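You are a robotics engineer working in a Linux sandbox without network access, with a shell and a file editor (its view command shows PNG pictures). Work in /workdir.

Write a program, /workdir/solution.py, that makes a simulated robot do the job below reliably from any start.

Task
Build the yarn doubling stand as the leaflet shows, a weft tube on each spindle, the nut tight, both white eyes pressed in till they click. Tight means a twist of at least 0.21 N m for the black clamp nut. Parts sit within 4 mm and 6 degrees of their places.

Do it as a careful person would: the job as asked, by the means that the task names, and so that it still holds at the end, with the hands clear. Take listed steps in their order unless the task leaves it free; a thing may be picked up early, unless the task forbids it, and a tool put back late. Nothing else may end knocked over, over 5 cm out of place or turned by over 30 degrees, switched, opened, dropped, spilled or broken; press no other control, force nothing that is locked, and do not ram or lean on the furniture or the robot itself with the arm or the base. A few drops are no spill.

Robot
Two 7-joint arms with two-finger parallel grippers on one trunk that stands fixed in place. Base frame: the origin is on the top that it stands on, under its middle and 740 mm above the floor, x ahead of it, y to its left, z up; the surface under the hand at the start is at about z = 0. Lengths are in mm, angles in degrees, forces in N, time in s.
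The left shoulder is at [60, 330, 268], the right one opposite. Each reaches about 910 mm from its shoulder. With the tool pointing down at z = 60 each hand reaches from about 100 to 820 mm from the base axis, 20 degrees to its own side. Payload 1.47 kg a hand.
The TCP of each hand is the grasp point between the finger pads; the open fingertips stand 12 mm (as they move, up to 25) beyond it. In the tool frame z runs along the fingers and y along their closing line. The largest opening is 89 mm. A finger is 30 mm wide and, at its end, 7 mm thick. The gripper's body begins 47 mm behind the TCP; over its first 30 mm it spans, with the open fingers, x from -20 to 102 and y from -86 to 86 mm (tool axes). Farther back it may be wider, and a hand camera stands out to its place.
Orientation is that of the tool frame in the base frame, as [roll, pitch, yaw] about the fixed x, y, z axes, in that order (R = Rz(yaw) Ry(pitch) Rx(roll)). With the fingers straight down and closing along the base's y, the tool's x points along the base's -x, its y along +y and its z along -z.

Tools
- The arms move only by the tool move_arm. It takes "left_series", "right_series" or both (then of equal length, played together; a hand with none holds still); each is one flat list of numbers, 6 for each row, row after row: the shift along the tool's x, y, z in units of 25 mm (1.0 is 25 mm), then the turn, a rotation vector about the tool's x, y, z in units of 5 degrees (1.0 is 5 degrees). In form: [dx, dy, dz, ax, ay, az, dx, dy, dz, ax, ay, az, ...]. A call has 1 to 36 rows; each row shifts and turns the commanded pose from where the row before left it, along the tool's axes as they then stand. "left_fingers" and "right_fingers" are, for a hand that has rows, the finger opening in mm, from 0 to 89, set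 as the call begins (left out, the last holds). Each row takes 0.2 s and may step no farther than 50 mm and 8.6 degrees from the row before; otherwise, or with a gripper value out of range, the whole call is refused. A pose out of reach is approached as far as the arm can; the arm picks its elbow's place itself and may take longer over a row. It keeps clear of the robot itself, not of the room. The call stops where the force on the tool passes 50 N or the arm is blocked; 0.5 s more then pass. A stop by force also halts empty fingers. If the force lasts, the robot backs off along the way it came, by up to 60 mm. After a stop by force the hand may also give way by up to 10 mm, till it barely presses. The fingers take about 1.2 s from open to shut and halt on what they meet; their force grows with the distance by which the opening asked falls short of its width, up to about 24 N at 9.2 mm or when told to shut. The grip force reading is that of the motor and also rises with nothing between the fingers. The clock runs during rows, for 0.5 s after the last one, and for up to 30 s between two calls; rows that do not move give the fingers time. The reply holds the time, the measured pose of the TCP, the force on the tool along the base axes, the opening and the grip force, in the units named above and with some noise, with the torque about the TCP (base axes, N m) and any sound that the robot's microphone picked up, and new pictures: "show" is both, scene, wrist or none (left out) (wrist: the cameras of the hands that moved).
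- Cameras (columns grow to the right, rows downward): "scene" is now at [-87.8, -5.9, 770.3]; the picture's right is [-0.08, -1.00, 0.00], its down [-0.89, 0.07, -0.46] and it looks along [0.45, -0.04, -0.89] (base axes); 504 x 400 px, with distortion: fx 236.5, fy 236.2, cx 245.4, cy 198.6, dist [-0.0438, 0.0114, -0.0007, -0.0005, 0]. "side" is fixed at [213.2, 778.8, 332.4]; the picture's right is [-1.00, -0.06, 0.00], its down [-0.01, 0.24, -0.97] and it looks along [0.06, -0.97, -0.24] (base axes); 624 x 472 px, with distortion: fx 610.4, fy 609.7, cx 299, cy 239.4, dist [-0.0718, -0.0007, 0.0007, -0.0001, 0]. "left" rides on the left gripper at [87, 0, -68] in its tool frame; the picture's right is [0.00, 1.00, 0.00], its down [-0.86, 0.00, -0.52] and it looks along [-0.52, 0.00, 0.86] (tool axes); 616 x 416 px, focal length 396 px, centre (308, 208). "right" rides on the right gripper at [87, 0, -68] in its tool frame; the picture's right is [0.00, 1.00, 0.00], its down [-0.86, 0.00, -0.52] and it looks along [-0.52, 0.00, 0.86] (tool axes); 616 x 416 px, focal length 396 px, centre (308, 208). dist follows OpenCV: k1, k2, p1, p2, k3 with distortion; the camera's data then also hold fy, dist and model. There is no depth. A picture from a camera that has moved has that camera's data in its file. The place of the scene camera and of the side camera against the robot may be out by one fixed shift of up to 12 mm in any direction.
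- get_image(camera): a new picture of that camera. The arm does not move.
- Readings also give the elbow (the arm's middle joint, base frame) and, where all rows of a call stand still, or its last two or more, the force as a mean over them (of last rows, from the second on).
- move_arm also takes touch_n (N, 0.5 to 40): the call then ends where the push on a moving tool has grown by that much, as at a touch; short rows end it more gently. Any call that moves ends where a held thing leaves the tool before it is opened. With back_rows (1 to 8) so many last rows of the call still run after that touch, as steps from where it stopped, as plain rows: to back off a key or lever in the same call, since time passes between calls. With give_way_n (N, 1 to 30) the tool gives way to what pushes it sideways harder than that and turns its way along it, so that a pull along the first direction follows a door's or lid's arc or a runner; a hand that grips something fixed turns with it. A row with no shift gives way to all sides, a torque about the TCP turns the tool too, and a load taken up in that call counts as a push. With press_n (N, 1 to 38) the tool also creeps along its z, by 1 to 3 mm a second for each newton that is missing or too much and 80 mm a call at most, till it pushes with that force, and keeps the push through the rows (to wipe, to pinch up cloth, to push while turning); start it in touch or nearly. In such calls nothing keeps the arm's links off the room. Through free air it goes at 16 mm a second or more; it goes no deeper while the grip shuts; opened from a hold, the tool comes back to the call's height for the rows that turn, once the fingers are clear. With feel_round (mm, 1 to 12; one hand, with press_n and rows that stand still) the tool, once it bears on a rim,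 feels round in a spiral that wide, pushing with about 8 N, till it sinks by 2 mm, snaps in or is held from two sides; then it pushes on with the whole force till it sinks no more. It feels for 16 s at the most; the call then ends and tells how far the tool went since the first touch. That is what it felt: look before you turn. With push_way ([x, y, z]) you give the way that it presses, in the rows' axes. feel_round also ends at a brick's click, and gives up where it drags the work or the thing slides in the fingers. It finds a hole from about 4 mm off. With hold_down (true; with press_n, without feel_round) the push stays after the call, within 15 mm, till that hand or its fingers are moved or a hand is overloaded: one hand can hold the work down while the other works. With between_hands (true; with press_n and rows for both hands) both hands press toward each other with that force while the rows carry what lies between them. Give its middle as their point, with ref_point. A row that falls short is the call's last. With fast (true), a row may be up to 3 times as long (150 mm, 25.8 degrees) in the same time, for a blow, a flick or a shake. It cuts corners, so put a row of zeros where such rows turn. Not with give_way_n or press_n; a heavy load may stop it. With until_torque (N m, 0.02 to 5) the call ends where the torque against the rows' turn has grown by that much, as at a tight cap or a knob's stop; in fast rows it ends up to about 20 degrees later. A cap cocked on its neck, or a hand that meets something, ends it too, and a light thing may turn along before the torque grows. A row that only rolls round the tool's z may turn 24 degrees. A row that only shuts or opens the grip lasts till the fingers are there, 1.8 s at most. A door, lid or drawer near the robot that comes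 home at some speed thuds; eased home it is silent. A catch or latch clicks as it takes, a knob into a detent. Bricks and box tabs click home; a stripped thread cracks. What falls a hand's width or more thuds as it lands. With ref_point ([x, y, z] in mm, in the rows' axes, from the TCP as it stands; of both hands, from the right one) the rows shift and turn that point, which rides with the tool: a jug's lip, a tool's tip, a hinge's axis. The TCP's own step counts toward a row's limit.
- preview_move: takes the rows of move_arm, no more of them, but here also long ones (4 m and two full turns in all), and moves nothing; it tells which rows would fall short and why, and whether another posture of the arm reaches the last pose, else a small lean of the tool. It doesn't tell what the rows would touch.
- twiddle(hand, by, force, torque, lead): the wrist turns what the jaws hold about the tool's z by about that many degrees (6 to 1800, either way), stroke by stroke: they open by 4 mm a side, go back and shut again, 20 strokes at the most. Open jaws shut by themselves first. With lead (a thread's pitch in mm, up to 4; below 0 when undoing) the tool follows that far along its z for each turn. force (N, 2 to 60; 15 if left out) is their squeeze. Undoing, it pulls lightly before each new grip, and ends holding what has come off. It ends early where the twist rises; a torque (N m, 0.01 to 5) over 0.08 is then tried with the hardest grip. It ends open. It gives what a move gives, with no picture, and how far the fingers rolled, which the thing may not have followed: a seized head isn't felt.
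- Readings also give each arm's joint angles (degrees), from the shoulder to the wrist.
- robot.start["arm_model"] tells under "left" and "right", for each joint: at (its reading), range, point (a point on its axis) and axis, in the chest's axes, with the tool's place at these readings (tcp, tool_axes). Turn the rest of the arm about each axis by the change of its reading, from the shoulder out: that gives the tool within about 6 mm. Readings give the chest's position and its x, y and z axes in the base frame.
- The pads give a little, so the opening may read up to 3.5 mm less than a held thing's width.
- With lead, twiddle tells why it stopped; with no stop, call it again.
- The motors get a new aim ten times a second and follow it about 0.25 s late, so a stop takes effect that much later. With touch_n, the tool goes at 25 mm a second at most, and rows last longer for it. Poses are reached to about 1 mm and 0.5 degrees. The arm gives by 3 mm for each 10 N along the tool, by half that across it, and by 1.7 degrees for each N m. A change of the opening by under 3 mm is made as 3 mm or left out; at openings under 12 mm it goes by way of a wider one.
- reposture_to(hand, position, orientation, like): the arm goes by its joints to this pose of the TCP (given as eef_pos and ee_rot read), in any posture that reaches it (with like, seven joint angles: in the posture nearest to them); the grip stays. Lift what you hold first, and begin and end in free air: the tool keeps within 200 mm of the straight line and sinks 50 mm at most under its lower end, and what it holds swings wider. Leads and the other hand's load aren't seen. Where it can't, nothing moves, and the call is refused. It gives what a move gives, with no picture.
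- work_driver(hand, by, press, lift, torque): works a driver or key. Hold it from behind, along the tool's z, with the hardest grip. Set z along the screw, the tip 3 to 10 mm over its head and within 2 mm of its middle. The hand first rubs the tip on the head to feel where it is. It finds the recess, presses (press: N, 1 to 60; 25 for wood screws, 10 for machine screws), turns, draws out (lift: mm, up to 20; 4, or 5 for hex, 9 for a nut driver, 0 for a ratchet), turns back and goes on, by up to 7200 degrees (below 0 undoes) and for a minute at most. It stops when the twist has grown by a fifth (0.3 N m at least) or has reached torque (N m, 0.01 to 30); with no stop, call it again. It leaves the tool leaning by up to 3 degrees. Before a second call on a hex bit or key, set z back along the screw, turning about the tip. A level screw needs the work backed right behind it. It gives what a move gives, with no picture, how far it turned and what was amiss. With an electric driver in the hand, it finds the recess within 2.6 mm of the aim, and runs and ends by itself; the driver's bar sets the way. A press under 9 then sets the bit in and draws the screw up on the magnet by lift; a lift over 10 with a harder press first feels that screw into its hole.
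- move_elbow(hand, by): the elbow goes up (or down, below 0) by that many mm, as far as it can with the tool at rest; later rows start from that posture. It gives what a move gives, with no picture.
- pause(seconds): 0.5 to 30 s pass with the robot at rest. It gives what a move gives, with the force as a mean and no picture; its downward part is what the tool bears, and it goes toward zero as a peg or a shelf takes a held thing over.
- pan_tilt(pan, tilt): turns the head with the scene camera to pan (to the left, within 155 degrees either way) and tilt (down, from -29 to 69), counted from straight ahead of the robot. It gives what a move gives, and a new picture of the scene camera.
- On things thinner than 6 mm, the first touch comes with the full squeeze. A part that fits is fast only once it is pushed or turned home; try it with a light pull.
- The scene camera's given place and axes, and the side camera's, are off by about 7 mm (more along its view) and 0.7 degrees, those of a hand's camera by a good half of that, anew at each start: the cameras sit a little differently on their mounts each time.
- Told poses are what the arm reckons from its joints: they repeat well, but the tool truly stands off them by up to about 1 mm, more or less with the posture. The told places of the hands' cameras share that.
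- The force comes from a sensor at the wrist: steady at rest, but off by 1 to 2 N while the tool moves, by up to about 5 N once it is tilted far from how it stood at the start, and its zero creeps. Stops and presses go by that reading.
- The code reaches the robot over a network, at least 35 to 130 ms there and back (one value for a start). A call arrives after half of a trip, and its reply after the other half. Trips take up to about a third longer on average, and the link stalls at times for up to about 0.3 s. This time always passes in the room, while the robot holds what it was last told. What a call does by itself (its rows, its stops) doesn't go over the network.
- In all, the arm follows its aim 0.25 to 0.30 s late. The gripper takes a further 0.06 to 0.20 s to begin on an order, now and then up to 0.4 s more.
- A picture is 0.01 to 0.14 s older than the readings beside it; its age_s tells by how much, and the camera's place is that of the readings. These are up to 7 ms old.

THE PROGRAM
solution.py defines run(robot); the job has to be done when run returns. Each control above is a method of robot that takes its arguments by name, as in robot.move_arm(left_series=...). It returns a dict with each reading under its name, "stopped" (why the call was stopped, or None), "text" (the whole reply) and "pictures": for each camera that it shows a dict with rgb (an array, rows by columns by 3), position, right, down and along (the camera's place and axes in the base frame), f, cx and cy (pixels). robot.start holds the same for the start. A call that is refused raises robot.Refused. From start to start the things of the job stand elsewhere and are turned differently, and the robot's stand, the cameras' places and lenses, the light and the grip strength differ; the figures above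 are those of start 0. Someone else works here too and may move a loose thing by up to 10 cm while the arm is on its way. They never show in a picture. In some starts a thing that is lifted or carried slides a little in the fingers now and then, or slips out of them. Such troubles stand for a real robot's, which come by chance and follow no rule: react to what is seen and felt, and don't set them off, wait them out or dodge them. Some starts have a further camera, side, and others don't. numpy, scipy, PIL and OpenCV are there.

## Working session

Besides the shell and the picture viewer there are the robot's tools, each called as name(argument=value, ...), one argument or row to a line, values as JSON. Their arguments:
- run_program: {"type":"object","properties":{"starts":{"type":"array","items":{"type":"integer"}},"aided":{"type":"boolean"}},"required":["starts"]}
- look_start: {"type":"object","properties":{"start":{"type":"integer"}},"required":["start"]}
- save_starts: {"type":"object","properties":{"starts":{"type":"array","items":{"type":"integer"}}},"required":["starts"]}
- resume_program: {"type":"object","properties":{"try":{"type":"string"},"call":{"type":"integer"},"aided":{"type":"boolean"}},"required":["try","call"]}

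Start 0 reads:
time_s: 0.0
left_eef_pos: [447.9, 112.8, 265.6]
left_ee_rot: [180.0, -0.1, 180.0]
left_ft_force: [0.0, 0.0, 0.0]
left_ft_torque: [0.0, 0.0, 0.0]
left_width: 88.8
left_grip_force: 0.0
left_joint angles: [27.1, -6.0, 2.1, 117.3, 0.3, 68.7, -151.0]
left_elbow: [77.9, 318.0, 565.0]
right_eef_pos: [434.0, -255.8, 265.6]
right_ee_rot: [179.8, 0.1, -180.0]
right_ft_force: [0.0, 0.0, 0.0]
right_ft_torque: [0.0, 0.0, 0.0]
right_width: 88.8
right_grip_force: 0.1
right_joint angles: [85.4, -42.5, -57.7, 127.1, -35.2, 80.8, -137.6]
right_elbow: [90.0, -509.9, 503.1]
chest position: [-0.2, -0.2, 268.2]
chest axes: [[1.0, 0.0004, 0.0], [-0.0004, 1.0, 0.0], [0.0, 0.0, 1.0]]
head pan, tilt: [-4.7, 62.9]
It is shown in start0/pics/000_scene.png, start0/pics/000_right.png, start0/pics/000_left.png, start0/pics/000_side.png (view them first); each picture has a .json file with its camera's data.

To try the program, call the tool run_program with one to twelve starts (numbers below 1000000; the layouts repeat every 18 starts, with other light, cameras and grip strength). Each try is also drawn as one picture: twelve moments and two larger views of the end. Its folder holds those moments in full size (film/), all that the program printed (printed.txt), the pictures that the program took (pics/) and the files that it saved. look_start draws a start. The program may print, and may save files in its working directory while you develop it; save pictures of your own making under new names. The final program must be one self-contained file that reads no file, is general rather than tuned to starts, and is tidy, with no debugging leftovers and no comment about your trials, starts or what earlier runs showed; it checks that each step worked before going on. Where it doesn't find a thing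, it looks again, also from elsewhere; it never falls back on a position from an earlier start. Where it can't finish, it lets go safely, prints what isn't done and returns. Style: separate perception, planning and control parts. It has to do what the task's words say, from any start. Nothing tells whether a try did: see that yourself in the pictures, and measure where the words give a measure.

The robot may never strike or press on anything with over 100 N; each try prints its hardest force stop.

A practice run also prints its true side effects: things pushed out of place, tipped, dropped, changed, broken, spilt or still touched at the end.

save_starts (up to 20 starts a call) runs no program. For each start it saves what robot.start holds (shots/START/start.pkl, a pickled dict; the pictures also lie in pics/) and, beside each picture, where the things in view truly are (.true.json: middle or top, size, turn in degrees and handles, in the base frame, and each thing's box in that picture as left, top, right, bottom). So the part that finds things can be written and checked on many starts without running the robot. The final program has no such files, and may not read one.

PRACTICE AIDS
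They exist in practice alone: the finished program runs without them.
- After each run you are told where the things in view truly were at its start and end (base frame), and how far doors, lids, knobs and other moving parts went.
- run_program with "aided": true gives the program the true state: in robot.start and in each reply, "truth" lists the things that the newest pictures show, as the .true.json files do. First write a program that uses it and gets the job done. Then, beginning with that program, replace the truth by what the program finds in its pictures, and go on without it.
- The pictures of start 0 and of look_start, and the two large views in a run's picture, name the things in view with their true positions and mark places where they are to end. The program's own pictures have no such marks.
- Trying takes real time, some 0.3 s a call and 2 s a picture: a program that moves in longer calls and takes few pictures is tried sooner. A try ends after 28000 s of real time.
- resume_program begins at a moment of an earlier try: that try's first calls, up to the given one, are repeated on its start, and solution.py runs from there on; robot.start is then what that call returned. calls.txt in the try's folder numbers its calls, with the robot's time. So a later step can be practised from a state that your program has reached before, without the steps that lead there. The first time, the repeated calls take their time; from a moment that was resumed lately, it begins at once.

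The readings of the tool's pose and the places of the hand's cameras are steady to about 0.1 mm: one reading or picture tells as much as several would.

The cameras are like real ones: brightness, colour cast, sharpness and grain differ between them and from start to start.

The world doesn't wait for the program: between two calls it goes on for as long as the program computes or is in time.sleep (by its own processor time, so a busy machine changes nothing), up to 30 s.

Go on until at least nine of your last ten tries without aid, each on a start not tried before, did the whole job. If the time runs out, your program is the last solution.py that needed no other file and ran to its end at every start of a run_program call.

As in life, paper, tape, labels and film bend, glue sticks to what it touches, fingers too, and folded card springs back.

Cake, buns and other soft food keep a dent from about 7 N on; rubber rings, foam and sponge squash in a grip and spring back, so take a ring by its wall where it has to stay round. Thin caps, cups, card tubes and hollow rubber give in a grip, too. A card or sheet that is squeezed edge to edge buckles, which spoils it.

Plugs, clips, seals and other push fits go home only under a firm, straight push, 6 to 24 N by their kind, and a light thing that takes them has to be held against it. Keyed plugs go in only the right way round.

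```bash
cd /workdir; ls -laR . | head -50; cat start0/pics/*.json; nproc; free -g
```

```text
.:
total 16
drwxr-xr-x  4 agent agent 4096 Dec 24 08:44 .
drwxr-xr-x 22 root  root  4096 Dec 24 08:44 ..
drwxr-xr-x  2 agent agent 4096 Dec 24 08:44 pics
drwxr-xr-x  3 agent agent 4096 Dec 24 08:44 start0

./pics:
total 8
drwxr-xr-x 2 agent agent 4096 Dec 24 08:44 .
drwxr-xr-x 4 agent agent 4096 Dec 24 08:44 ..

./start0:
total 12
drwxr-xr-x 3 agent agent 4096 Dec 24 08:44 .
drwxr-xr-x 4 agent agent 4096 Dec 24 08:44 ..
drwxr-xr-x 2 agent agent 4096 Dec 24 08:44 pics

./start0/pics:
total 1392
drwxr-xr-x 2 agent agent   4096 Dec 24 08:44 .
drwxr-xr-x 3 agent agent   4096 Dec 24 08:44 ..
-rw-r--r-- 1 agent agent    194 Jan  1  1970 000_left.json
-rw-r--r-- 1 agent agent 378969 Jan  1  1970 000_left.png
-rw-r--r-- 1 agent agent    192 Jan  1  1970 000_right.json
-rw-r--r-- 1 agent agent 289922 Jan  1  1970 000_right.png
-rw-r--r-- 1 agent agent    274 Jan  1  1970 000_scene.json
-rw-r--r-- 1 agent agent 303816 Jan  1  1970 000_scene.png
-rw-r--r-- 1 agent agent    276 Jan  1  1970 000_side.json
-rw-r--r-- 1 agent agent 421201 Jan  1  1970 000_side.png
{"position": [361.2, 114.0, 333.1], "right": [-0.0003, 1.0, -0.0007], "down": [0.8569, 0.0006, 0.5156], "along": [0.5156, -0.0005, -0.8569], "f": 396.4, "cx": 308.0, "cy": 208.0, "age_s": 0.047}{"position": [347.6, -255.4, 333.0], "right": [0.0013, 1.0, 0.0035], "down": [0.8549, -0.003, 0.5189], "along": [0.5189, 0.0023, -0.8548], "f": 396.4, "cx": 308.0, "cy": 208.0, "age_s": 0.024}{"position": [-87.8, -5.9, 770.3], "right": [-0.081, -0.9967, 0.0], "down": [-0.8872, 0.0721, -0.4558], "along": [0.4543, -0.0369, -0.8901], "f": 236.5, "cx": 245.4, "cy": 198.6, "fy": 236.2, "dist": [-0.0438, 0.0114, -0.0007, -0.0005, 0], "model": "radial",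 "age_s": 0.038}{"position": [213.2, 778.8, 332.4], "right": [-0.9982, -0.0606, 0.0], "down": [-0.0146, 0.2404, -0.9706], "along": [0.0588, -0.9688, -0.2409], "f": 610.4, "cx": 299.0, "cy": 239.4, "fy": 609.7, "dist": [-0.0718, -0.0007, 0.0007, -0.0001, 0], "model": "radial", "age_s": 0.085}2
               total        used        free      shared  buff/cache   available
Mem:               3           0           3           0           0           3
Swap:              0           0           0
```

View /workdir/start0/pics/000_scene.png

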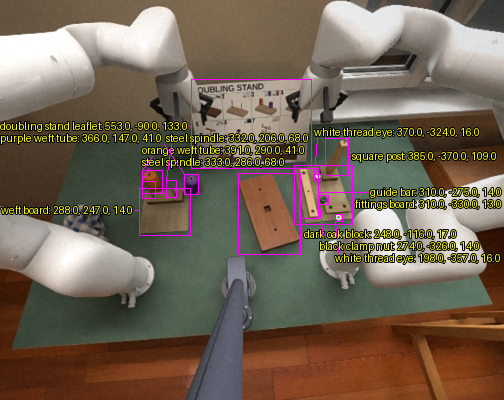

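View /workdir/start0/pics/000_right.png

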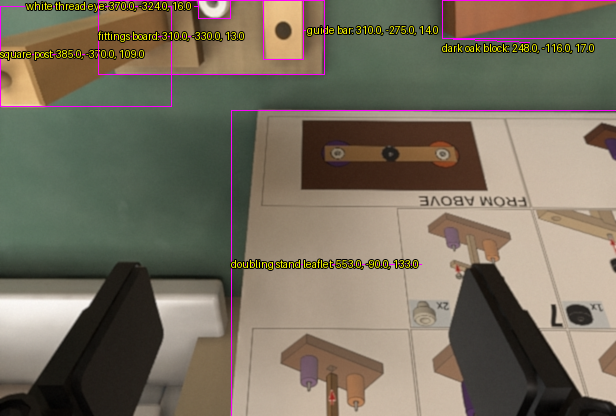

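View /workdir/start0/pics/000_left.png

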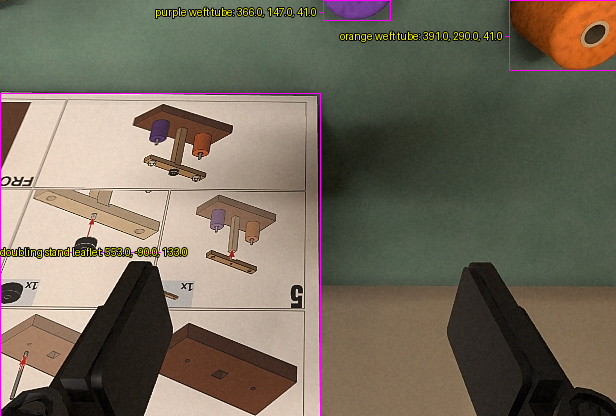

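View /workdir/start0/pics/000_side.png

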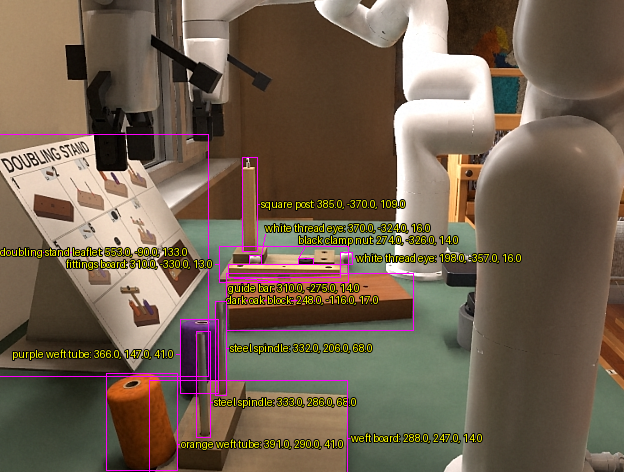

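save_starts(
  starts=[0,1,2,3,4,5,6,7,8,9,10,11,12,13,14,15,16,17],
)

```text
shots/0: start.pkl, pics/000_scene.true.json, pics/000_right.true.json, pics/000_left.true.json, pics/000_side.true.json
shots/1: start.pkl, pics/000_scene.true.json, pics/000_right.true.json, pics/000_left.true.json, pics/000_side.true.json
shots/2: start.pkl, pics/000_scene.true.json, pics/000_right.true.json, pics/000_left.true.json, pics/000_side.true.json
shots/3: start.pkl, pics/000_scene.true.json, pics/000_right.true.json, pics/000_left.true.json, pics/000_side.true.json
shots/4: start.pkl, pics/000_scene.true.json, pics/000_right.true.json, pics/000_left.true.json, pics/000_side.true.json
shots/5: start.pkl, pics/000_scene.true.json, pics/000_right.true.json, pics/000_left.true.json, pics/000_side.true.json
shots/6: start.pkl, pics/000_scene.true.json, pics/000_right.true.json, pics/000_left.true.json, pics/000_side.true.json
shots/7: start.pkl, pics/000_scene.true.json, pics/000_right.true.json, pics/000_left.true.json, pics/000_side.true.json
shots/8: start.pkl, pics/000_scene.true.json, pics/000_right.true.json, pics/000_left.true.json, pics/000_side.true.json
shots/9: start.pkl, pics/000_scene.true.json, pics/000_right.true.json, pics/000_left.true.json, pics/000_side.true.json
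shots/10: start.pkl, pics/000_scene.true.json, pics/000_right.true.json, pics/000_left.true.json, pics/000_side.true.json
shots/11: start.pkl, pics/000_scene.true.json, pics/000_right.true.json, pics/000_left.true.json, pics/000_side.true.json
shots/12: start.pkl, pics/000_scene.true.json, pics/000_right.true.json, pics/000_left.true.json, pics/000_side.true.json
shots/13: start.pkl, pics/000_scene.true.json, pics/000_right.true.json, pics/000_left.true.json, pics/000_side.true.json
shots/14: start.pkl, pics/000_scene.true.json, pics/000_right.true.json, pics/000_left.true.json, pics/000_side.true.json
shots/15: start.pkl, pics/000_scene.true.json, pics/000_right.true.json, pics/000_left.true.json, pics/000_side.true.json
shots/16: start.pkl, pics/000_scene.true.json, pics/000_right.true.json, pics/000_left.true.json, pics/000_side.true.json
shots/17: start.pkl, pics/000_scene.true.json, pics/000_right.true.json, pics/000_left.true.json, pics/000_side.true.json
```

look_start(
  start=1,
)

```text
time_s: 0.0
left_eef_pos: [445.6, 252.8, 258.1]
left_ee_rot: [180.0, 0.0, 180.0]
left_ft_force: [0.0, 0.0, 0.0]
left_ft_torque: [0.0, 0.0, 0.0]
left_width: 88.9
left_grip_force: 0.0
left_joint angles: [36.9, -17.2, -23.1, 128.2, -7.2, 67.9, -162.4]
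left_elbow: [39.8, 371.1, 562.0]
right_eef_pos: [448.1, -115.1, 261.7]
right_ee_rot: [180.0, 0.0, 180.0]
right_ft_force: [0.0, 0.0, 0.0]
right_ft_torque: [0.0, 0.0, 0.0]
right_width: 88.9
right_grip_force: 0.2
right_joint angles: [36.4, -6.2, -7.1, 118.1, -0.8, 68.0, -150.4]
right_elbow: [80.0, -323.0, 565.1]
chest position: [0.0, 0.1, 268.0]
chest axes: [[1.0, 0.0, 0.0], [0.0, 1.0, 0.0], [0.0, 0.0, 1.0]]
head pan, tilt: [3.6, 64.1]
pictures: runs/002_start1/pics/000_scene.png, runs/002_start1/pics/000_right.png, runs/002_start1/pics/000_left.png, runs/002_start1/pics/000_side.png
```

```bash
cd /workdir; cat shots/0/pics/000_scene.true.json; echo; ls shots/0/pics; python3 -c "
import pickle
s=pickle.load(open('shots/0/start.pkl','rb'))
for k,v in s.items():
    if k=='pictures':
        for c,p in v.items(): print(c,{a:(b if a!='rgb' else b.shape) for a,b in p.items()})
    else: print(k,v)
"; python3 -c "import cv2,scipy,numpy,sys;print(cv2.__version__,scipy.__version__,numpy.__version__,sys.version)"; pip list 2>/dev/null; which gcc g++ cc
```

```text
{"time_s": 0.0, "things": [{"name": "dark oak block", "centre": [248.0, -116.0, 17.0], "size": [270.0, 130.0, 34.0], "yaw": 12.0, "tilt": 0, "foot_top_z": [0.0, 34.0], "box": [238, 173, 300, 254]}, {"name": "steel spindle", "centre": [333.0, 286.0, 68.0], "size": [8.0, 8.0, 120.0], "yaw": -91.0, "tilt": 0, "foot_top_z": [8.0, 128.0], "box": [142, 181, 155, 198]}, {"name": "orange weft tube", "centre": [391.0, 290.0, 41.0], "size": [48.0, 48.0, 75.0], "yaw": -69.0, "tilt": 10, "foot_top_z": [-1.0, 83.0], "box": [142, 170, 162, 193]}, {"name": "steel spindle", "centre": [332.0, 206.0, 68.0], "size": [8.0, 8.0, 120.0], "yaw": -91.0, "tilt": 0, "foot_top_z": [8.0, 128.0], "box": [166, 180, 176, 197]}, {"name": "purple weft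 tube", "centre": [366.0, 147.0, 41.0], "size": [48.0, 48.0, 75.0], "yaw": -106.0, "tilt": 12, "foot_top_z": [-1.0, 84.0], "box": [184, 174, 198, 194]}, {"name": "square post", "centre": [385.0, -370.0, 109.0], "size": [22.0, 22.0, 201.0], "yaw": -90.0, "tilt": 0, "foot_top_z": [8.0, 209.0], "box": [325, 138, 348, 175]}, {"name": "guide bar", "centre": [310.0, -275.0, 14.0], "size": [200.0, 28.0, 16.0], "yaw": 0.0, "tilt": 0, "foot_top_z": [6.0, 22.0], "box": [299, 168, 318, 218]}, {"name": "black clamp nut", "centre": [274.0, -326.0, 14.0], "size": [28.0, 28.0, 15.0], "yaw": 88.0, "tilt": 0, "foot_top_z": [6.0, 21.0], "box": [319, 195, 328, 204]}, {"name": "white thread eye", "centre": [370.0, -324.0, 16.0], "size": [22.0, 22.0, 20.0], "yaw": 98.0, "tilt": 0, "foot_top_z": [6.0, 26.0], "box": [314, 174, 321, 180]}, {"name": "white thread eye", "centre": [198.0, -357.0, 16.0], "size": [22.0, 22.0, 20.0], "yaw": -56.0, "tilt": 0, "foot_top_z": [6.0, 26.0], "box": [335, 214, 342, 221]}, {"name": "doubling stand leaflet", "centre": [553.0, -90.0, 133.0], "size": [420.0, 193.0, 265.0], "yaw": -90.0, "tilt": 0, "foot_top_z": [0.0, 265.0], "box": [191, 79, 311, 168]}, {"name": "fittings board", "centre": [310.0, -330.0, 13.0], "size": [170.0, 230.0, 26.0], "yaw": -90.0, "tilt": 0, "foot_top_z": [0.0, 26.0], "box": [294, 165, 352, 224]}, {"name": "weft board", "centre": [288.0, 247.0, 14.0], "size": [170.0, 170.0, 28.0], "yaw": -91.0, "tilt": 0, "foot_top_z": [0.0, 28.0], "box": [139, 188, 190, 235]}]}
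000_left.json
000_left.png
000_left.true.json
000_right.json
000_right.png
000_right.true.json
000_scene.json
000_scene.png
000_scene.true.json
000_side.json
000_side.png
000_side.true.json
stopped None
text time_s: 0.0
left_eef_pos: [447.9, 112.8, 265.6]
left_ee_rot: [180.0, -0.1, 180.0]
left_ft_force: [0.0, 0.0, 0.0]
left_ft_torque: [0.0, 0.0, 0.0]
left_width: 88.8
left_grip_force: 0.0
left_joint angles: [27.1, -6.0, 2.1, 117.3, 0.3, 68.7, -151.0]
left_elbow: [77.9, 318.0, 565.0]
right_eef_pos: [434.0, -255.8, 265.6]
right_ee_rot: [179.8, 0.1, -180.0]
right_ft_force: [0.0, 0.0, 0.0]
right_ft_torque: [0.0, 0.0, 0.0]
right_width: 88.8
right_grip_force: 0.1
right_joint angles: [85.4, -42.5, -57.7, 127.1, -35.2, 80.8, -137.6]
right_elbow: [90.0, -509.9, 503.1]
chest position: [-0.2, -0.2, 268.2]
chest axes: [[1.0, 0.0004, 0.0], [-0.0004, 1.0, 0.0], [0.0, 0.0, 1.0]]
head pan, tilt: [-4.7, 62.9]
time_s 0.0
left_eef_pos [447.9, 112.8, 265.6]
left_ee_rot [180.0, -0.1, 180.0]
left_ft_force [0.0, 0.0, 0.0]
left_ft_torque [0.0, 0.0, 0.0]
left_width 88.8
left_grip_force 0.0
left_joint angles [27.1, -6.0, 2.1, 117.3, 0.3, 68.7, -151.0]
left_elbow [77.9, 318.0, 565.0]
right_eef_pos [434.0, -255.8, 265.6]
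right_ee_rot [179.8, 0.1, -180.0]
right_ft_force [0.0, 0.0, 0.0]
right_ft_torque [0.0, 0.0, 0.0]
right_width 88.8
right_grip_force 0.1
right_joint angles [85.4, -42.5, -57.7, 127.1, -35.2, 80.8, -137.6]
right_elbow [90.0, -509.9, 503.1]
chest position [-0.2, -0.2, 268.2]
chest axes [[1.0, 0.0004, 0.0], [-0.0004, 1.0, 0.0], [0.0, 0.0, 1.0]]
head pan, tilt [-4.7, 62.9]
scene {'position': array([-87.8,  -5.9, 770.3]), 'right': array([-0.081 , -0.9967,  0.    ]), 'down': array([-0.8872,  0.0721, -0.4558]), 'along': array([ 0.4543, -0.0369, -0.8901]), 'f': 236.5, 'cx': 245.4, 'cy': 198.6, 'fy': 236.2, 'dist': array([-0.0438,  0.0114, -0.0007, -0.0005,  0.    ]), 'model': 'radial', 'age_s': 0.038, 'rgb': (400, 504, 3)}
right {'position': array([ 347.6, -255.4,  333. ]), 'right': array([0.0013, 1.    , 0.0035]), 'down': array([ 0.8549, -0.003 ,  0.5189]), 'along': array([ 0.5189,  0.0023, -0.8548]), 'f': 396.4, 'cx': 308.0, 'cy': 208.0, 'age_s': 0.024, 'rgb': (416, 616, 3)}
left {'position': array([361.2, 114. , 333.1]), 'right': array([-3.e-04,  1.e+00, -7.e-04]), 'down': array([8.569e-01, 6.000e-04, 5.156e-01]), 'along': array([ 5.156e-01, -5.000e-04, -8.569e-01]), 'f': 396.4, 'cx': 308.0, 'cy': 208.0, 'age_s': 0.047, 'rgb': (416, 616, 3)}
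side {'position': array([213.2, 778.8, 332.4]), 'right': array([-0.9982, -0.0606,  0.    ]), 'down': array([-0.0146,  0.2404, -0.9706]), 'along': array([ 0.0588, -0.9688, -0.2409]), 'f': 610.4, 'cx': 299.0, 'cy': 239.4, 'fy': 609.7, 'dist': array([-0.0718, -0.0007,  0.0007, -0.0001,  0.    ]), 'model': 'radial', 'age_s': 0.085, 'rgb': (472, 624, 3)}
arm_model {'left': {'at': [27.06, -5.96, 2.07, 117.32, 0.29, 68.7, -150.97], 'range': [[-175.0, 175.0], [-116.0, 118.0], [-175.0, 175.0], [-3.0, 181.0], [-175.0, 175.0], [-95.0, 178.0], [-175.0, 175.0]], 'point': [[60.0, 330.0, 0.0], [60.0, 330.0, 0.0], [32.9, 343.8, 291.4], [78.5, 318.4, 296.9], [381.9, 149.6, 244.3], [381.9, 149.6, 244.3], [448.2, 112.8, 147.3]], 'axis': [[0.0, 0.0, -1.0], [0.4549, 0.8906, 0.0], [0.0925, -0.0473, -0.9946], [0.4866, 0.8736, 0.0038], [-0.8143, 0.452, 0.3642], [0.485, 0.8745, -0.001], [0.0014, 0.0003, 1.0]], 'slides': [False, False, False, False, False, False, False], 'tcp': [448.0, 112.7, -2.5], 'tool_axes': [[-1.0, -0.0003, 0.0014], [-0.0003, 1.0, -0.0003], [-0.0014, -0.0003, -1.0]]}, 'right': {'at': [85.43, -42.49, -57.65, 127.08, -35.2, 80.75, -137.55], 'range': [[-175.0, 175.0], [-116.0, 118.0], [-175.0, 175.0], [-3.0, 181.0], [-175.0, 175.0], [-95.0, 178.0], [-175.0, 175.0]], 'point': [[60.0, -330.0, 0.0], [60.0, -330.0, 0.0], [44.2, -527.3, 216.1], [90.1, -510.2, 235.1], [377.4, -308.5, 244.0], [377.4, -308.5, 244.0], [433.7, -256.8, 147.4]], 'axis': [[0.0, 0.0, 1.0], [-0.9968, 0.0797, 0.0], [-0.0539, -0.6733, 0.7374], [-0.4837, 0.6636, 0.5706], [0.7294, 0.666, -0.1563], [-0.6741, 0.7386, 0.0015], [0.0023, 0.0041, -1.0]], 'slides': [False, False, False, False, False, False, False], 'tcp': [434.1, -256.2, -2.4], 'tool_axes': [[-1.0, 0.001, -0.0023], [0.001, 1.0, 0.0041], [0.0023, 0.0041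, -1.0]]}}
4.12.0 1.16.1 2.3.5 3.13.15 (main, Aug  5 2026, 12:25:43) [GCC 15.3.0]which: no gcc in (/usr/local/sbin:/usr/local/bin:/usr/sbin:/usr/bin:/sbin:/bin)
which: no g++ in (/usr/local/sbin:/usr/local/bin:/usr/sbin:/usr/bin:/sbin:/bin)
which: no cc in (/usr/local/sbin:/usr/local/bin:/usr/sbin:/usr/bin:/sbin:/bin)
```

View /workdir/runs/002_start1/pics/000_scene.png

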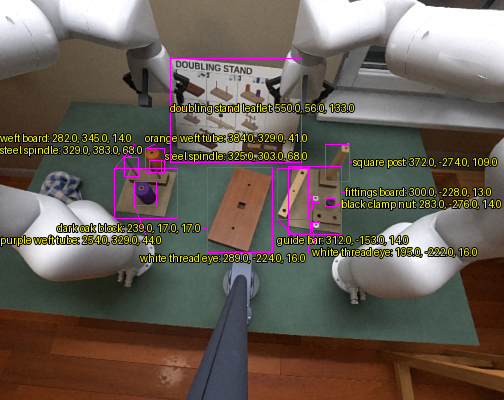

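```bash
cd /workdir; cat > tab.py <<'E'
import json,pickle,numpy as np,cv2,sys
ims=[]
for s in range(18):
    t=json.load(open(f'shots/{s}/pics/000_scene.true.json'))
    st=pickle.load(open(f'shots/{s}/start.pkl','rb'))
    print('START',s,st['left_eef_pos'],st['right_eef_pos'],st['head pan, tilt'],st['chest position'],list(st['pictures']))
    for x in t['things']:
        print('   ',x['name'][:18].ljust(18),x['centre'],x['size'] if s<3 else '',x['yaw'],x['tilt'],x['foot_top_z'])
    ims.append(st['pictures']['scene']['rgb'])
    print(ims[-1].shape)
E
python3 tab.py
```

```text
START 0 [447.9, 112.8, 265.6] [434.0, -255.8, 265.6] [-4.7, 62.9] [-0.2, -0.2, 268.2] ['scene', 'right', 'left', 'side']
    dark oak block     [248.0, -116.0, 17.0] [270.0, 130.0, 34.0] 12.0 0 [0.0, 34.0]
    steel spindle      [333.0, 286.0, 68.0] [8.0, 8.0, 120.0] -91.0 0 [8.0, 128.0]
    orange weft tube   [391.0, 290.0, 41.0] [48.0, 48.0, 75.0] -69.0 10 [-1.0, 83.0]
    steel spindle      [332.0, 206.0, 68.0] [8.0, 8.0, 120.0] -91.0 0 [8.0, 128.0]
    purple weft tube   [366.0, 147.0, 41.0] [48.0, 48.0, 75.0] -106.0 12 [-1.0, 84.0]
    square post        [385.0, -370.0, 109.0] [22.0, 22.0, 201.0] -90.0 0 [8.0, 209.0]
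    guide bar          [310.0, -275.0, 14.0] [200.0, 28.0, 16.0] 0.0 0 [6.0, 22.0]
    black clamp nut    [274.0, -326.0, 14.0] [28.0, 28.0, 15.0] 88.0 0 [6.0, 21.0]
    white thread eye   [370.0, -324.0, 16.0] [22.0, 22.0, 20.0] 98.0 0 [6.0, 26.0]
    white thread eye   [198.0, -357.0, 16.0] [22.0, 22.0, 20.0] -56.0 0 [6.0, 26.0]
    doubling stand lea [553.0, -90.0, 133.0] [420.0, 193.0, 265.0] -90.0 0 [0.0, 265.0]
    fittings board     [310.0, -330.0, 13.0] [170.0, 230.0, 26.0] -90.0 0 [0.0, 26.0]
    weft board         [288.0, 247.0, 14.0] [170.0, 170.0, 28.0] -91.0 0 [0.0, 28.0]
(400, 504, 3)
START 1 [445.6, 252.8, 258.1] [448.1, -115.1, 261.7] [3.6, 64.1] [0.0, 0.1, 268.0] ['scene', 'right', 'left', 'side']
    dark oak block     [239.0, 17.0, 17.0] [270.0, 130.0, 34.0] 166.0 0 [0.0, 34.0]
    steel spindle      [329.0, 383.0, 68.0] [8.0, 8.0, 120.0] -93.0 0 [8.0, 128.0]
    orange weft tube   [384.0, 329.0, 41.0] [48.0, 48.0, 75.0] 123.0 10 [-2.0, 84.0]
    steel spindle      [325.0, 303.0, 68.0] [8.0, 8.0, 120.0] -93.0 0 [8.0, 128.0]
    purple weft tube   [254.0, 329.0, 44.0] [48.0, 48.0, 75.0] -154.0 0 [6.0, 81.0]
    square post        [372.0, -274.0, 109.0] [22.0, 22.0, 201.0] -94.0 0 [8.0, 209.0]
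    guide bar          [312.0, -153.0, 14.0] [200.0, 28.0, 16.0] -23.0 0 [6.0, 22.0]
    black clamp nut    [283.0, -276.0, 14.0] [28.0, 28.0, 15.0] -116.0 0 [6.0, 21.0]
    white thread eye   [195.0, -222.0, 16.0] [22.0, 22.0, 20.0] 107.0 0 [6.0, 26.0]
    white thread eye   [289.0, -224.0, 16.0] [22.0, 22.0, 20.0] 154.0 0 [6.0, 26.0]
    doubling stand lea [550.0, 56.0, 133.0] [420.0, 193.0, 265.0] -94.0 0 [0.0, 265.0]
    weft board         [282.0, 345.0, 14.0] [170.0, 170.0, 28.0] -93.0 0 [0.0, 28.0]
    fittings board     [300.0, -228.0, 13.0] [170.0, 230.0, 26.0] -94.0 0 [0.0, 26.0]
(400, 504, 3)
START 2 [400.3, 231.9, 332.5] [423.6, -186.5, 289.7] [-3.9, 57.8] [-0.1, 0.0, 268.0] ['scene', 'right', 'left', 'side']
    dark oak block     [353.0, 49.0, 17.0] [270.0, 130.0, 34.0] -165.0 0 [0.0, 34.0]
    steel spindle      [382.0, 305.0, 68.0] [8.0, 8.0, 120.0] -94.0 0 [8.0, 128.0]
    orange weft tube   [419.0, 364.0, 41.0] [48.0, 48.0, 75.0] 52.0 10 [-2.0, 84.0]
    steel spindle      [377.0, 225.0, 68.0] [8.0, 8.0, 120.0] -94.0 0 [8.0, 128.0]
    purple weft tube   [318.0, 225.0, 44.0] [48.0, 48.0, 75.0] 42.0 0 [6.0, 81.0]
    square post        [435.0, -320.0, 109.0] [22.0, 22.0, 201.0] -90.0 0 [8.0, 209.0]
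    guide bar          [360.0, -225.0, 14.0] [200.0, 28.0, 16.0] 0.0 0 [6.0, 22.0]
    black clamp nut    [380.0, -270.0, 14.0] [28.0, 28.0, 15.0] 18.0 0 [6.0, 21.0]
    white thread eye   [258.0, -305.0, 16.0] [22.0, 22.0, 20.0] 178.0 0 [6.0, 26.0]
    white thread eye   [250.0, -343.0, 16.0] [22.0, 22.0, 20.0] 162.0 0 [6.0, 26.0]
    fittings board     [360.0, -280.0, 13.0] [170.0, 230.0, 26.0] -90.0 0 [0.0, 26.0]
    weft board         [335.0, 268.0, 14.0] [170.0, 170.0, 28.0] -94.0 0 [0.0, 28.0]
    doubling stand lea [610.0, 0.0, 133.0] [420.0, 193.0, 265.0] -90.0 0 [0.0, 265.0]
(400, 504, 3)
START 3 [373.5, 117.7, 330.6] [389.2, -249.8, 312.9] [-7.6, 62.3] [-0.2, 0.1, 268.0] ['scene', 'right', 'left', 'side']
    dark oak block     [262.0, -43.0, 17.0]  163.0 0 [0.0, 34.0]
    steel spindle      [360.0, 274.0, 68.0]  -98.0 0 [8.0, 128.0]
    orange weft tube   [307.0, 252.0, 44.0]  95.0 0 [6.0, 81.0]
    steel spindle      [349.0, 195.0, 68.0]  -98.0 0 [8.0, 128.0]
    purple weft tube   [243.0, 185.0, 44.0]  -126.0 0 [6.0, 81.0]
    square post        [384.0, -370.0, 109.0]  -87.0 0 [8.0, 209.0]
    guide bar          [333.0, -239.0, 12.0]  -3.0 11 [0.0, 25.0]
    black clamp nut    [285.0, -303.0, 14.0]  -14.0 0 [6.0, 21.0]
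    white thread eye   [328.0, -326.0, 16.0]  -168.0 0 [6.0, 26.0]
    white thread eye   [197.0, -310.0, 16.0]  32.0 0 [6.0, 26.0]
    fittings board     [307.0, -334.0, 13.0]  -87.0 0 [0.0, 26.0]
    doubling stand lea [551.0, -42.0, 133.0]  -90.0 0 [0.0, 265.0]
    weft board         [310.0, 240.0, 14.0]  -98.0 0 [0.0, 28.0]
(400, 504, 3)
START 4 [418.6, 197.5, 294.9] [409.5, -215.2, 316.2] [-1.8, 59.4] [-0.1, -0.1, 267.9] ['scene', 'right', 'left', 'side']
    dark oak block     [303.0, -36.0, 17.0]  122.0 0 [0.0, 34.0]
    steel spindle      [414.0, 270.0, 68.0]  -94.0 0 [8.0, 128.0]
    orange weft tube   [271.0, 307.0, 41.0]  12.0 11 [-1.0, 84.0]
    steel spindle      [408.0, 190.0, 68.0]  -94.0 0 [8.0, 128.0]
    purple weft tube   [361.0, 303.0, 44.0]  56.0 0 [6.0, 81.0]
    square post        [445.0, -359.0, 109.0]  -89.0 0 [8.0, 209.0]
    guide bar          [368.0, -265.0, 14.0]  1.0 0 [6.0, 22.0]
    black clamp nut    [355.0, -361.0, 14.0]  82.0 0 [6.0, 21.0]
    white thread eye   [239.0, -344.0, 10.0]  161.0 180 [0.0, 20.0]
    white thread eye   [352.0, -320.0, 16.0]  -87.0 0 [6.0, 26.0]
    weft board         [366.0, 233.0, 14.0]  -94.0 0 [0.0, 28.0]
    fittings board     [369.0, -320.0, 13.0]  -89.0 0 [0.0, 26.0]
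    doubling stand lea [606.0, -45.0, 133.0]  -89.0 0 [0.0, 265.0]Traceback (most recent call last):
  File "/workdir/tab.py", line 8, in <module>
    print('   ',x['name'][:18].ljust(18),x['centre'],x['size'] if s<3 else '',x['yaw'],x['tilt'],x['foot_top_z'])
                                                                              ~^^^^^^^
KeyError: 'yaw'
```

```bash
cd /workdir; cat > tab.py <<'E'
import json,pickle,numpy as np,cv2,sys
ims=[]
short={'dark oak block':'blk','steel spindle':'sp','orange weft tube':'or','purple weft tube':'pu','square post':'post','guide bar':'bar','black clamp nut':'nut','white thread eye':'eye','doubling stand leaflet':'leaf','fittings board':'fb','weft board':'wb'}
for s in range(18):
    t=json.load(open(f'shots/{s}/pics/000_scene.true.json'))
    st=pickle.load(open(f'shots/{s}/start.pkl','rb'))
    if s>=4:
      print('START',s,st['left_eef_pos'],st['right_eef_pos'],st['head pan, tilt'],'side' in st['pictures'])
      print('  ', '; '.join(f"{short.get(x['name'],x['name'])} {[int(v) for v in x.get('centre',x.get('top',[]))]} y{x.get('yaw')} t{x.get('tilt')}".replace('.0','').replace(' t0','').replace(', ',',') for x in t['things']))
    ims.append(st['pictures']['scene']['rgb'])
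from PIL import Image
for k in range(2):
    Image.fromarray(np.vstack([np.hstack(ims[k*9+r*3:k*9+r*3+3]) for r in range(3)])).save(f'pics/m{k}.png')
E
python3 tab.py
```

```text
START 4 [418.6, 197.5, 294.9] [409.5, -215.2, 316.2] [-1.8, 59.4] True
   blk [303,-36,17] y122; sp [414,270,68] y-94; or [271,307,41] y12 t11; sp [408,190,68] y-94; pu [361,303,44] y56; post [445,-359,109] y-89; bar [368,-265,14] y1; nut [355,-361,14] y82; eye [239,-344,10] y161 t180; eye [352,-320,16] y-87; wb [366,233,14] y-94; fb [369,-320,13] y-89; leaf [606,-45,133] y-89; blue towel [290,516,26] yNone tNone
START 5 [363.3, 144.9, 321.8] [374.0, -115.9, 338.6] [3.0, 61.2] True
   blk [328,31,17] y-11; sp [385,347,68] y-78; or [275,347,44] y101; sp [401,269,68] y-78; pu [293,205,44] y-58; post [435,-320,109] y-90; bar [305,-193,14] y-10 t11; nut [424,-276,14] y91; eye [236,-280,10] y-45; eye [366,-339,16] y-4; wb [349,299,14] y-78; leaf [606,-16,133] y-90; fb [360,-280,13] y-90
START 6 [381.9, 88.2, 353.1] [495.6, -355.3, 264.1] [-6.2, 60.5] True
   blk [280,-100,17] y-5; sp [350,312,68] y-92; or [241,269,44] y30; sp [347,232,68] y-92; pu [262,178,42] y103 t12; post [385,-320,109] y-90; bar [310,-225,14] y0; nut [298,-309,14] y-109; eye [374,-277,16] y61; eye [181,-315,10] y53; fb [310,-280,13] y-90; leaf [551,5,133] y-87; wb [304,274,14] y-92
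START 7 [370.7, 126.5, 338.2] [396.9, -237.6, 266.6] [-1.2, 58.5] True
   blk [369,-45,17] y70; sp [378,277,68] y-83; or [306,327,42] y76 t12; sp [387,198,68] y-83; pu [299,152,44] y-16; post [449,-361,109] y-88; bar [262,-256,13] y-14 t3; nut [386,-340,14] y41; eye [400,-389,16] y-60; eye [451,-317,16] y109; fb [372,-323,13] y-88; leaf [610,-50,133] y-90; wb [338,232,14] y-83
START 8 [410.7, 212.4, 304.5] [427.9, -176.9, 281.8] [2.1, 59.6] True
   blk [334,7,17] y-119; sp [375,349,68] y-68; or [306,351,44] y-147; sp [406,275,68] y-68; pu [443,325,41] y-162 t11; post [442,-320,109] y-88; bar [238,-275,12] y-93 t10; nut [344,-211,14] y44; eye [346,-343,16] y87; eye [400,-349,16] y-51; fb [365,-283,13] y-88; wb [349,295,14] y-68; leaf [611,14,133] y-90
START 9 [365.6, 140.4, 324.7] [355.1, -165.2, 341.6] [3.8, 60.3] True
   blk [309,21,17] y45; sp [385,320,68] y-90; or [441,212,41] y-58 t10; sp [385,240,68] y-90; pu [378,378,42] y119 t12; post [435,-320,109] y-90; bar [360,-225,14] y0; nut [340,-175,8] y70; eye [338,-267,16] y-109; eye [367,-347,16] y-62; wb [340,280,14] y-90; fb [360,-280,13] y-90; leaf [607,4,133] y-92
START 10 [430.5, 432.0, 350.7] [462.3, 24.1, 287.8] [9.9, 65.2] True
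   blk [237,78,17] y36; sp [340,367,68] y-96; or [232,408,44] y-131; sp [331,287,68] y-96; pu [321,425,42] y91 t13; post [385,-270,109] y-90; bar [310,-175,14] y0; nut [205,-242,14] y-49; eye [266,-119,10] y-179; eye [306,-221,16] y9; leaf [554,-55,133] y-89; wb [291,332,14] y-96; fb [310,-230,13] y-90; blue towel [240,616,26] yNone tNone
START 11 [462.3, -21.4, 351.1] [405.7, -436.1, 351.1] [-11.7, 60.3] True
   blk [286,-97,17] y-143; sp [358,226,68] y-88; or [272,185,44] y-23; sp [361,146,68] y-88; pu [250,102,44] y-154; post [385,-420,109] y-90; bar [310,-325,14] y0; nut [236,-269,8] y90; eye [240,-392,18] y-90; eye [351,-377,16] y-69; leaf [552,-110,133] y-90; fb [310,-380,13] y-90; wb [315,184,14] y-88
START 12 [443.4, 132.1, 280.9] [488.6, -350.3, 252.3] [-8.0, 59.2] True
   blk [322,-44,17] y-17; sp [396,255,68] y-92; or [446,132,41] y-94 t11; sp [393,175,68] y-92; pu [268,169,44] y-17; post [435,-370,109] y-90; bar [332,-223,8] y2; nut [387,-397,14] y-117; eye [302,-298,16] y135; eye [168,-403,10] y26; fb [360,-330,13] y-90; wb [349,217,14] y-92; leaf [617,-68,133] y-90
START 13 [374.7, 116.7, 327.1] [354.8, -165.5, 330.8] [-0.1, 58.9] True
   blk [355,-58,17] y8; sp [398,306,68] y-78; or [251,323,42] y147 t13; sp [414,227,68] y-78; pu [349,284,44] y-119; post [435,-370,109] y-90; bar [360,-275,14] y0; nut [411,-220,8] y76; eye [250,-329,16] y-7; eye [331,-224,10] y2; wb [362,257,14] y-78; leaf [613,-81,133] y-91; fb [360,-330,13] y-90
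START 14 [424.5, 184.7, 257.7] [417.7, -200.3, 302.8] [2.6, 63.8] True
   blk [237,11,17] y21; sp [339,363,68] y-93; or [205,264,44] y27; sp [335,283,68] y-93; pu [390,276,41] y15 t11; post [390,-300,109] y-92; bar [414,-233,14] y7; nut [190,-304,10] y85 t31; eye [284,-246,16] y-67; eye [227,-237,17] y-133 t9; leaf [560,50,133] y-90; wb [292,325,14] y-93; fb [316,-257,13] y-92
START 15 [453.2, 266.4, 310.6] [376.2, -110.4, 307.7] [3.9, 60.7] True
   blk [314,51,17] y170; sp [385,344,68] y-100; or [429,273,41] y-169 t11; sp [371,265,68] y-100; pu [259,267,44] y31; post [434,-319,109] y-96; bar [368,-179,13] y2 t10; nut [335,-304,14] y143; eye [416,-261,16] y-100; eye [230,-309,10] y-93 t90; wb [334,312,14] y-100; leaf [609,13,133] y-91; fb [364,-272,13] y-96; blue towel [290,566,26] yNone tNone
START 16 [422.6, 187.4, 275.2] [418.7, -196.8, 308.6] [1.2, 63.7] True
   blk [273,-30,17] y146; sp [340,280,68] y-98; or [298,319,44] y83; sp [329,201,68] y-98; pu [190,219,42] y81 t13; post [385,-370,109] y-90; bar [257,-307,14] y2; nut [336,-385,14] y-73; eye [329,-231,10] y-4; eye [240,-392,18] y-90; wb [290,247,14] y-98; leaf [558,-59,133] y-91; fb [310,-330,13] y-90
START 17 [369.4, 130.4, 310.0] [429.8, -171.2, 270.3] [-2.2, 60.2] True
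   blk [301,-30,17] y46; sp [352,334,68] y-69; or [431,288,41] y0 t10; sp [380,259,68] y-69; pu [256,279,44] y-87; post [435,-320,109] y-90; bar [360,-225,14] y0; nut [446,-268,14] y-99; eye [349,-277,16] y-59; eye [203,-308,10] y-58 t180; fb [360,-280,13] y-90; leaf [610,0,133] y-90; wb [324,280,14] y-69
```

View /workdir/pics/m0.png

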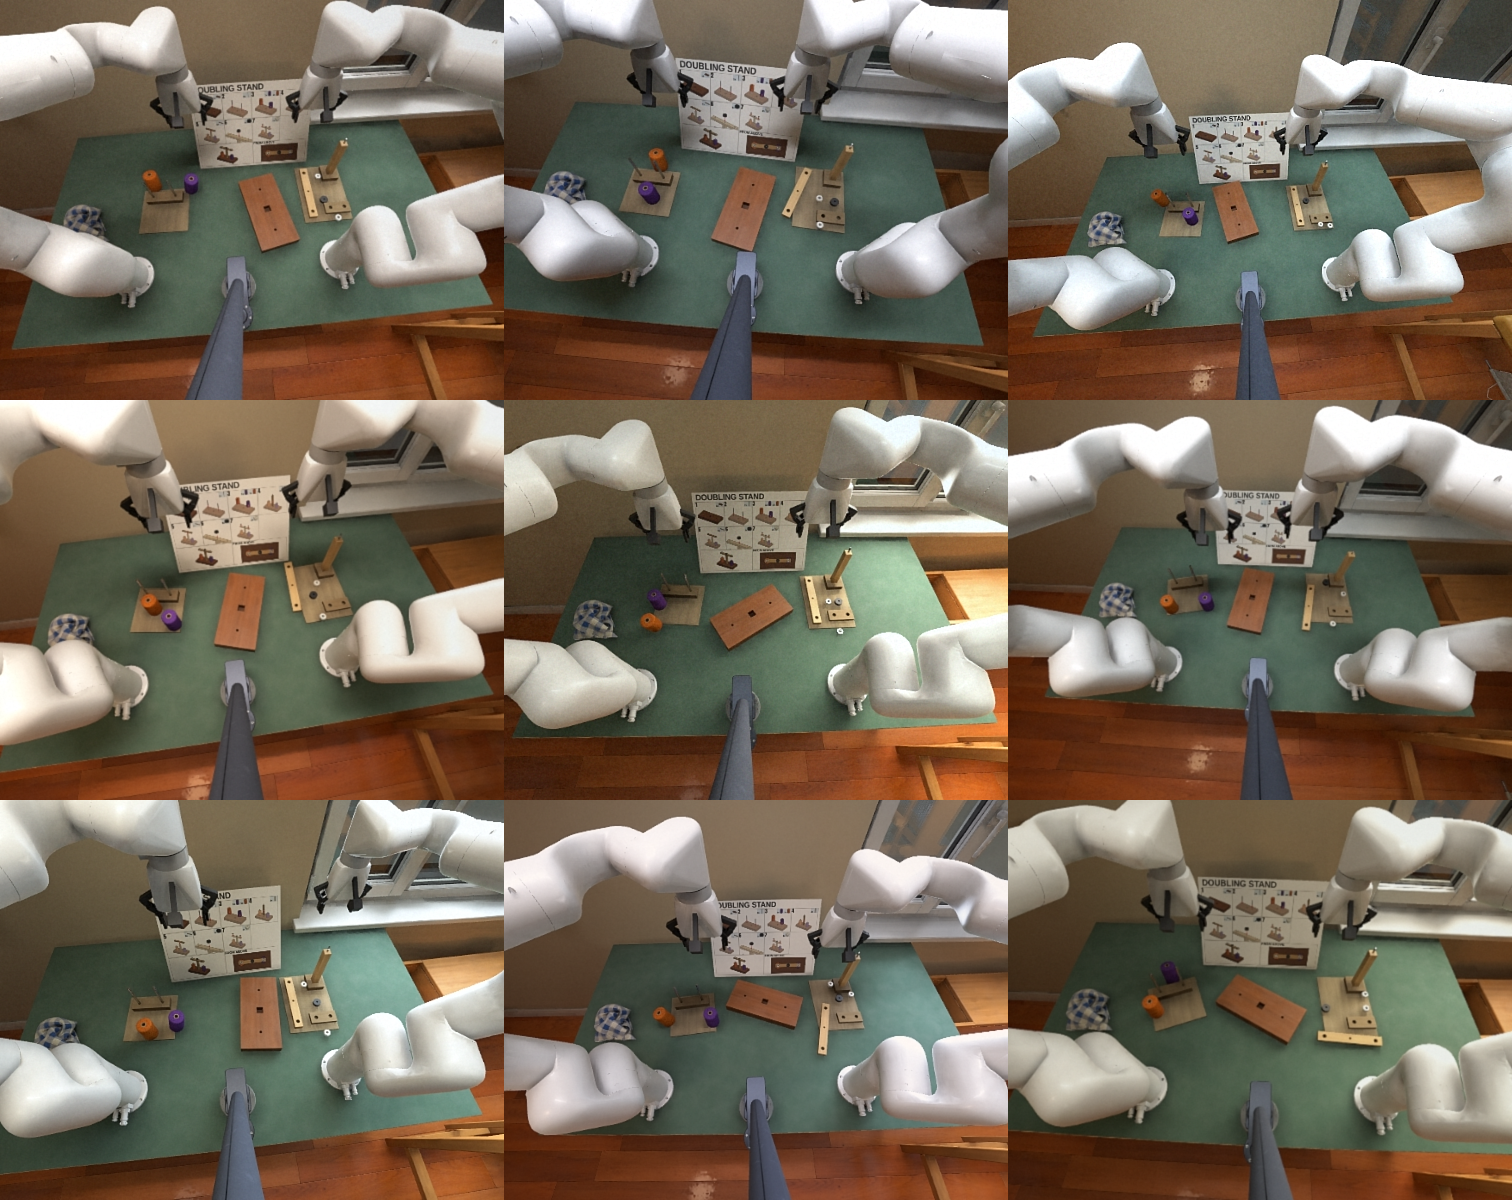

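View /workdir/pics/m1.png

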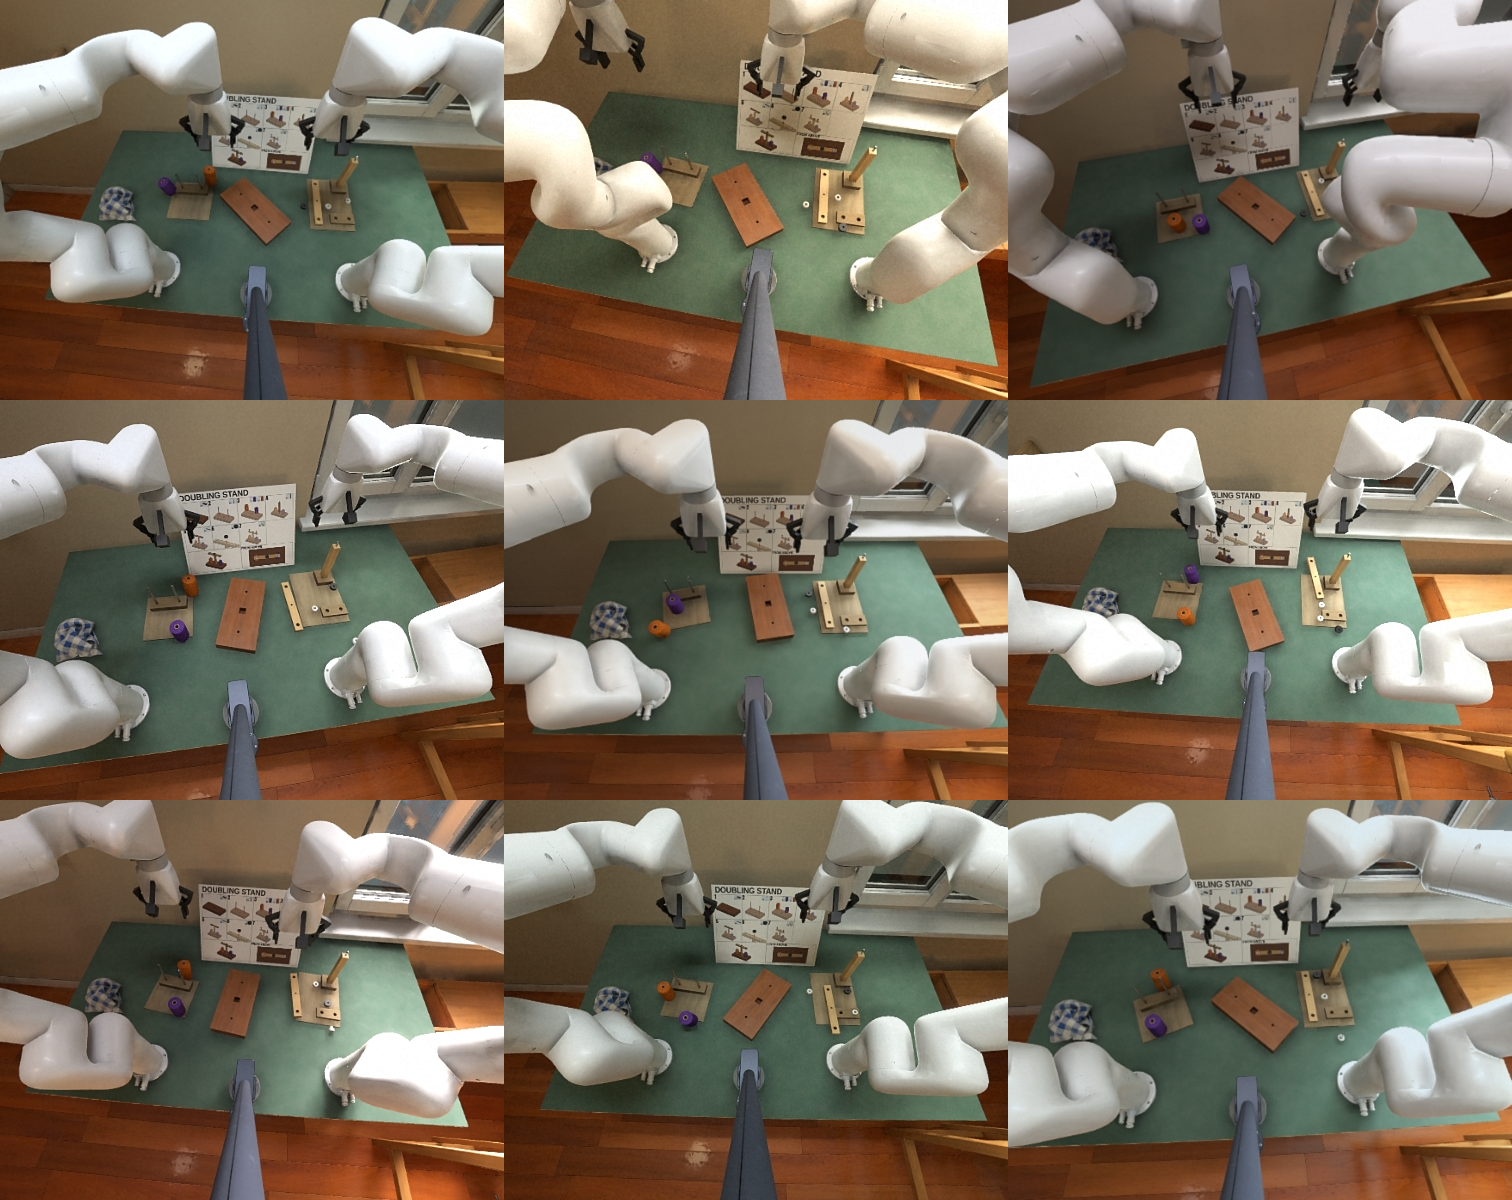

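```bash
cd /workdir; cat > lib0.py <<'E'
import numpy as np, time
from scipy.spatial.transform import Rotation as Rot
def rpy(a): return Rot.from_euler('xyz',a,degrees=True).as_matrix()
def Rz(a): return Rot.from_euler('z',a,degrees=True).as_matrix()
def Ry(a): return Rot.from_euler('y',a,degrees=True).as_matrix()
def Rx(a): return Rot.from_euler('x',a,degrees=True).as_matrix()
DOWN=np.diag([-1.,1,-1])
class Arm:
    def __init__(s,robot,side):
        s.r=robot;s.side=side;s.last=robot.start
    @property
    def p(s): return np.array(s.last[s.side+'_eef_pos'],float)
    @property
    def R(s): return rpy(s.last[s.side+'_ee_rot'])
    def rows(s,p,R,step=40,ang=8):
        p0,R0=s.p,s.R
        rv=Rot.from_matrix(R0.T@R).as_rotvec(degrees=True)
        n=int(max(1,np.ceil(np.linalg.norm(p-p0)/step),np.ceil(np.linalg.norm(rv)/ang)))
        out=[];Rc=R0
        for i in range(n):
            out.append(list(Rc.T@(p-p0)/n/25)+list(rv/n/5))
            Rc=Rc@Rot.from_rotvec(rv/n,degrees=True).as_matrix()
        return out
    def call(s,rows,fingers=None,**k):
        k[s.side+'_series']=[float(x) for r in rows for x in r]
        if fingers is not None:k[s.side+'_fingers']=fingers
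        s.last=s.r.move_arm(**k)
        return s.last
    def go(s,p,R=None,step=40,ang=8,pad=0,**k):
        p=np.array(p,float)
        if R is None:R=s.R
        rows=s.rows(p,R,step,ang)+[[0]*6]*pad
        while rows:
            o=s.call(rows[:36],**k);rows=rows[36:]
            if o['stopped']:break
        print(s.side,'go',p.round(1),'->',s.p,o[s.side+'_ee_rot'],'F',o[s.side+'_ft_force'],'w',o[s.side+'_width'],o['stopped'],o[s.side+'_joint angles'])
        return o
    def look(s,target,R,dist):
        along=R@np.array([-0.517,0,0.856])
        cam=np.array(target)-along*dist
        s.go(cam-R@np.array([87,0,-68.]),R,pad=2)
        return s.r.get_image(camera=s.side)
E
cat lib0.py > solution.py; cat >> solution.py <<'E'
def run(robot):
    L=Arm(robot,'left');Rr=Arm(robot,'right')
    print(robot.start.get('truth'))
    L.go([350,250,300],DOWN)
    Rr.go([330,-200,330],DOWN)
    R=Ry(-25)@DOWN
    o=Rr.look([535,-90,133],R,330)
    print(o['text']); print(o.keys())
    for y in (-200,-90,20):
        Rr.look([570,y,190],R,190)
    for y in (20,-90,-200):
        Rr.look([530,y,125],R,190)
    for y in (-190,-20):
        Rr.look([500,y,80],R,190)
    Rr.go([330,-200,330],DOWN)
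    Rr.look([310,-330,0],Ry(20)@DOWN,420)
    Rr.look([280,-116,34],Ry(20)@DOWN,330)
    Rr.look([248,-116,34],DOWN,150)
    Rr.go([250,-330,150],DOWN)
    Rr.look([230,-340,10],DOWN,160)
    Rr.look([280,-326,10],DOWN,160)
    L.look([330,230,0],Ry(20)@DOWN,400)
E
```

```text
(no output)
```

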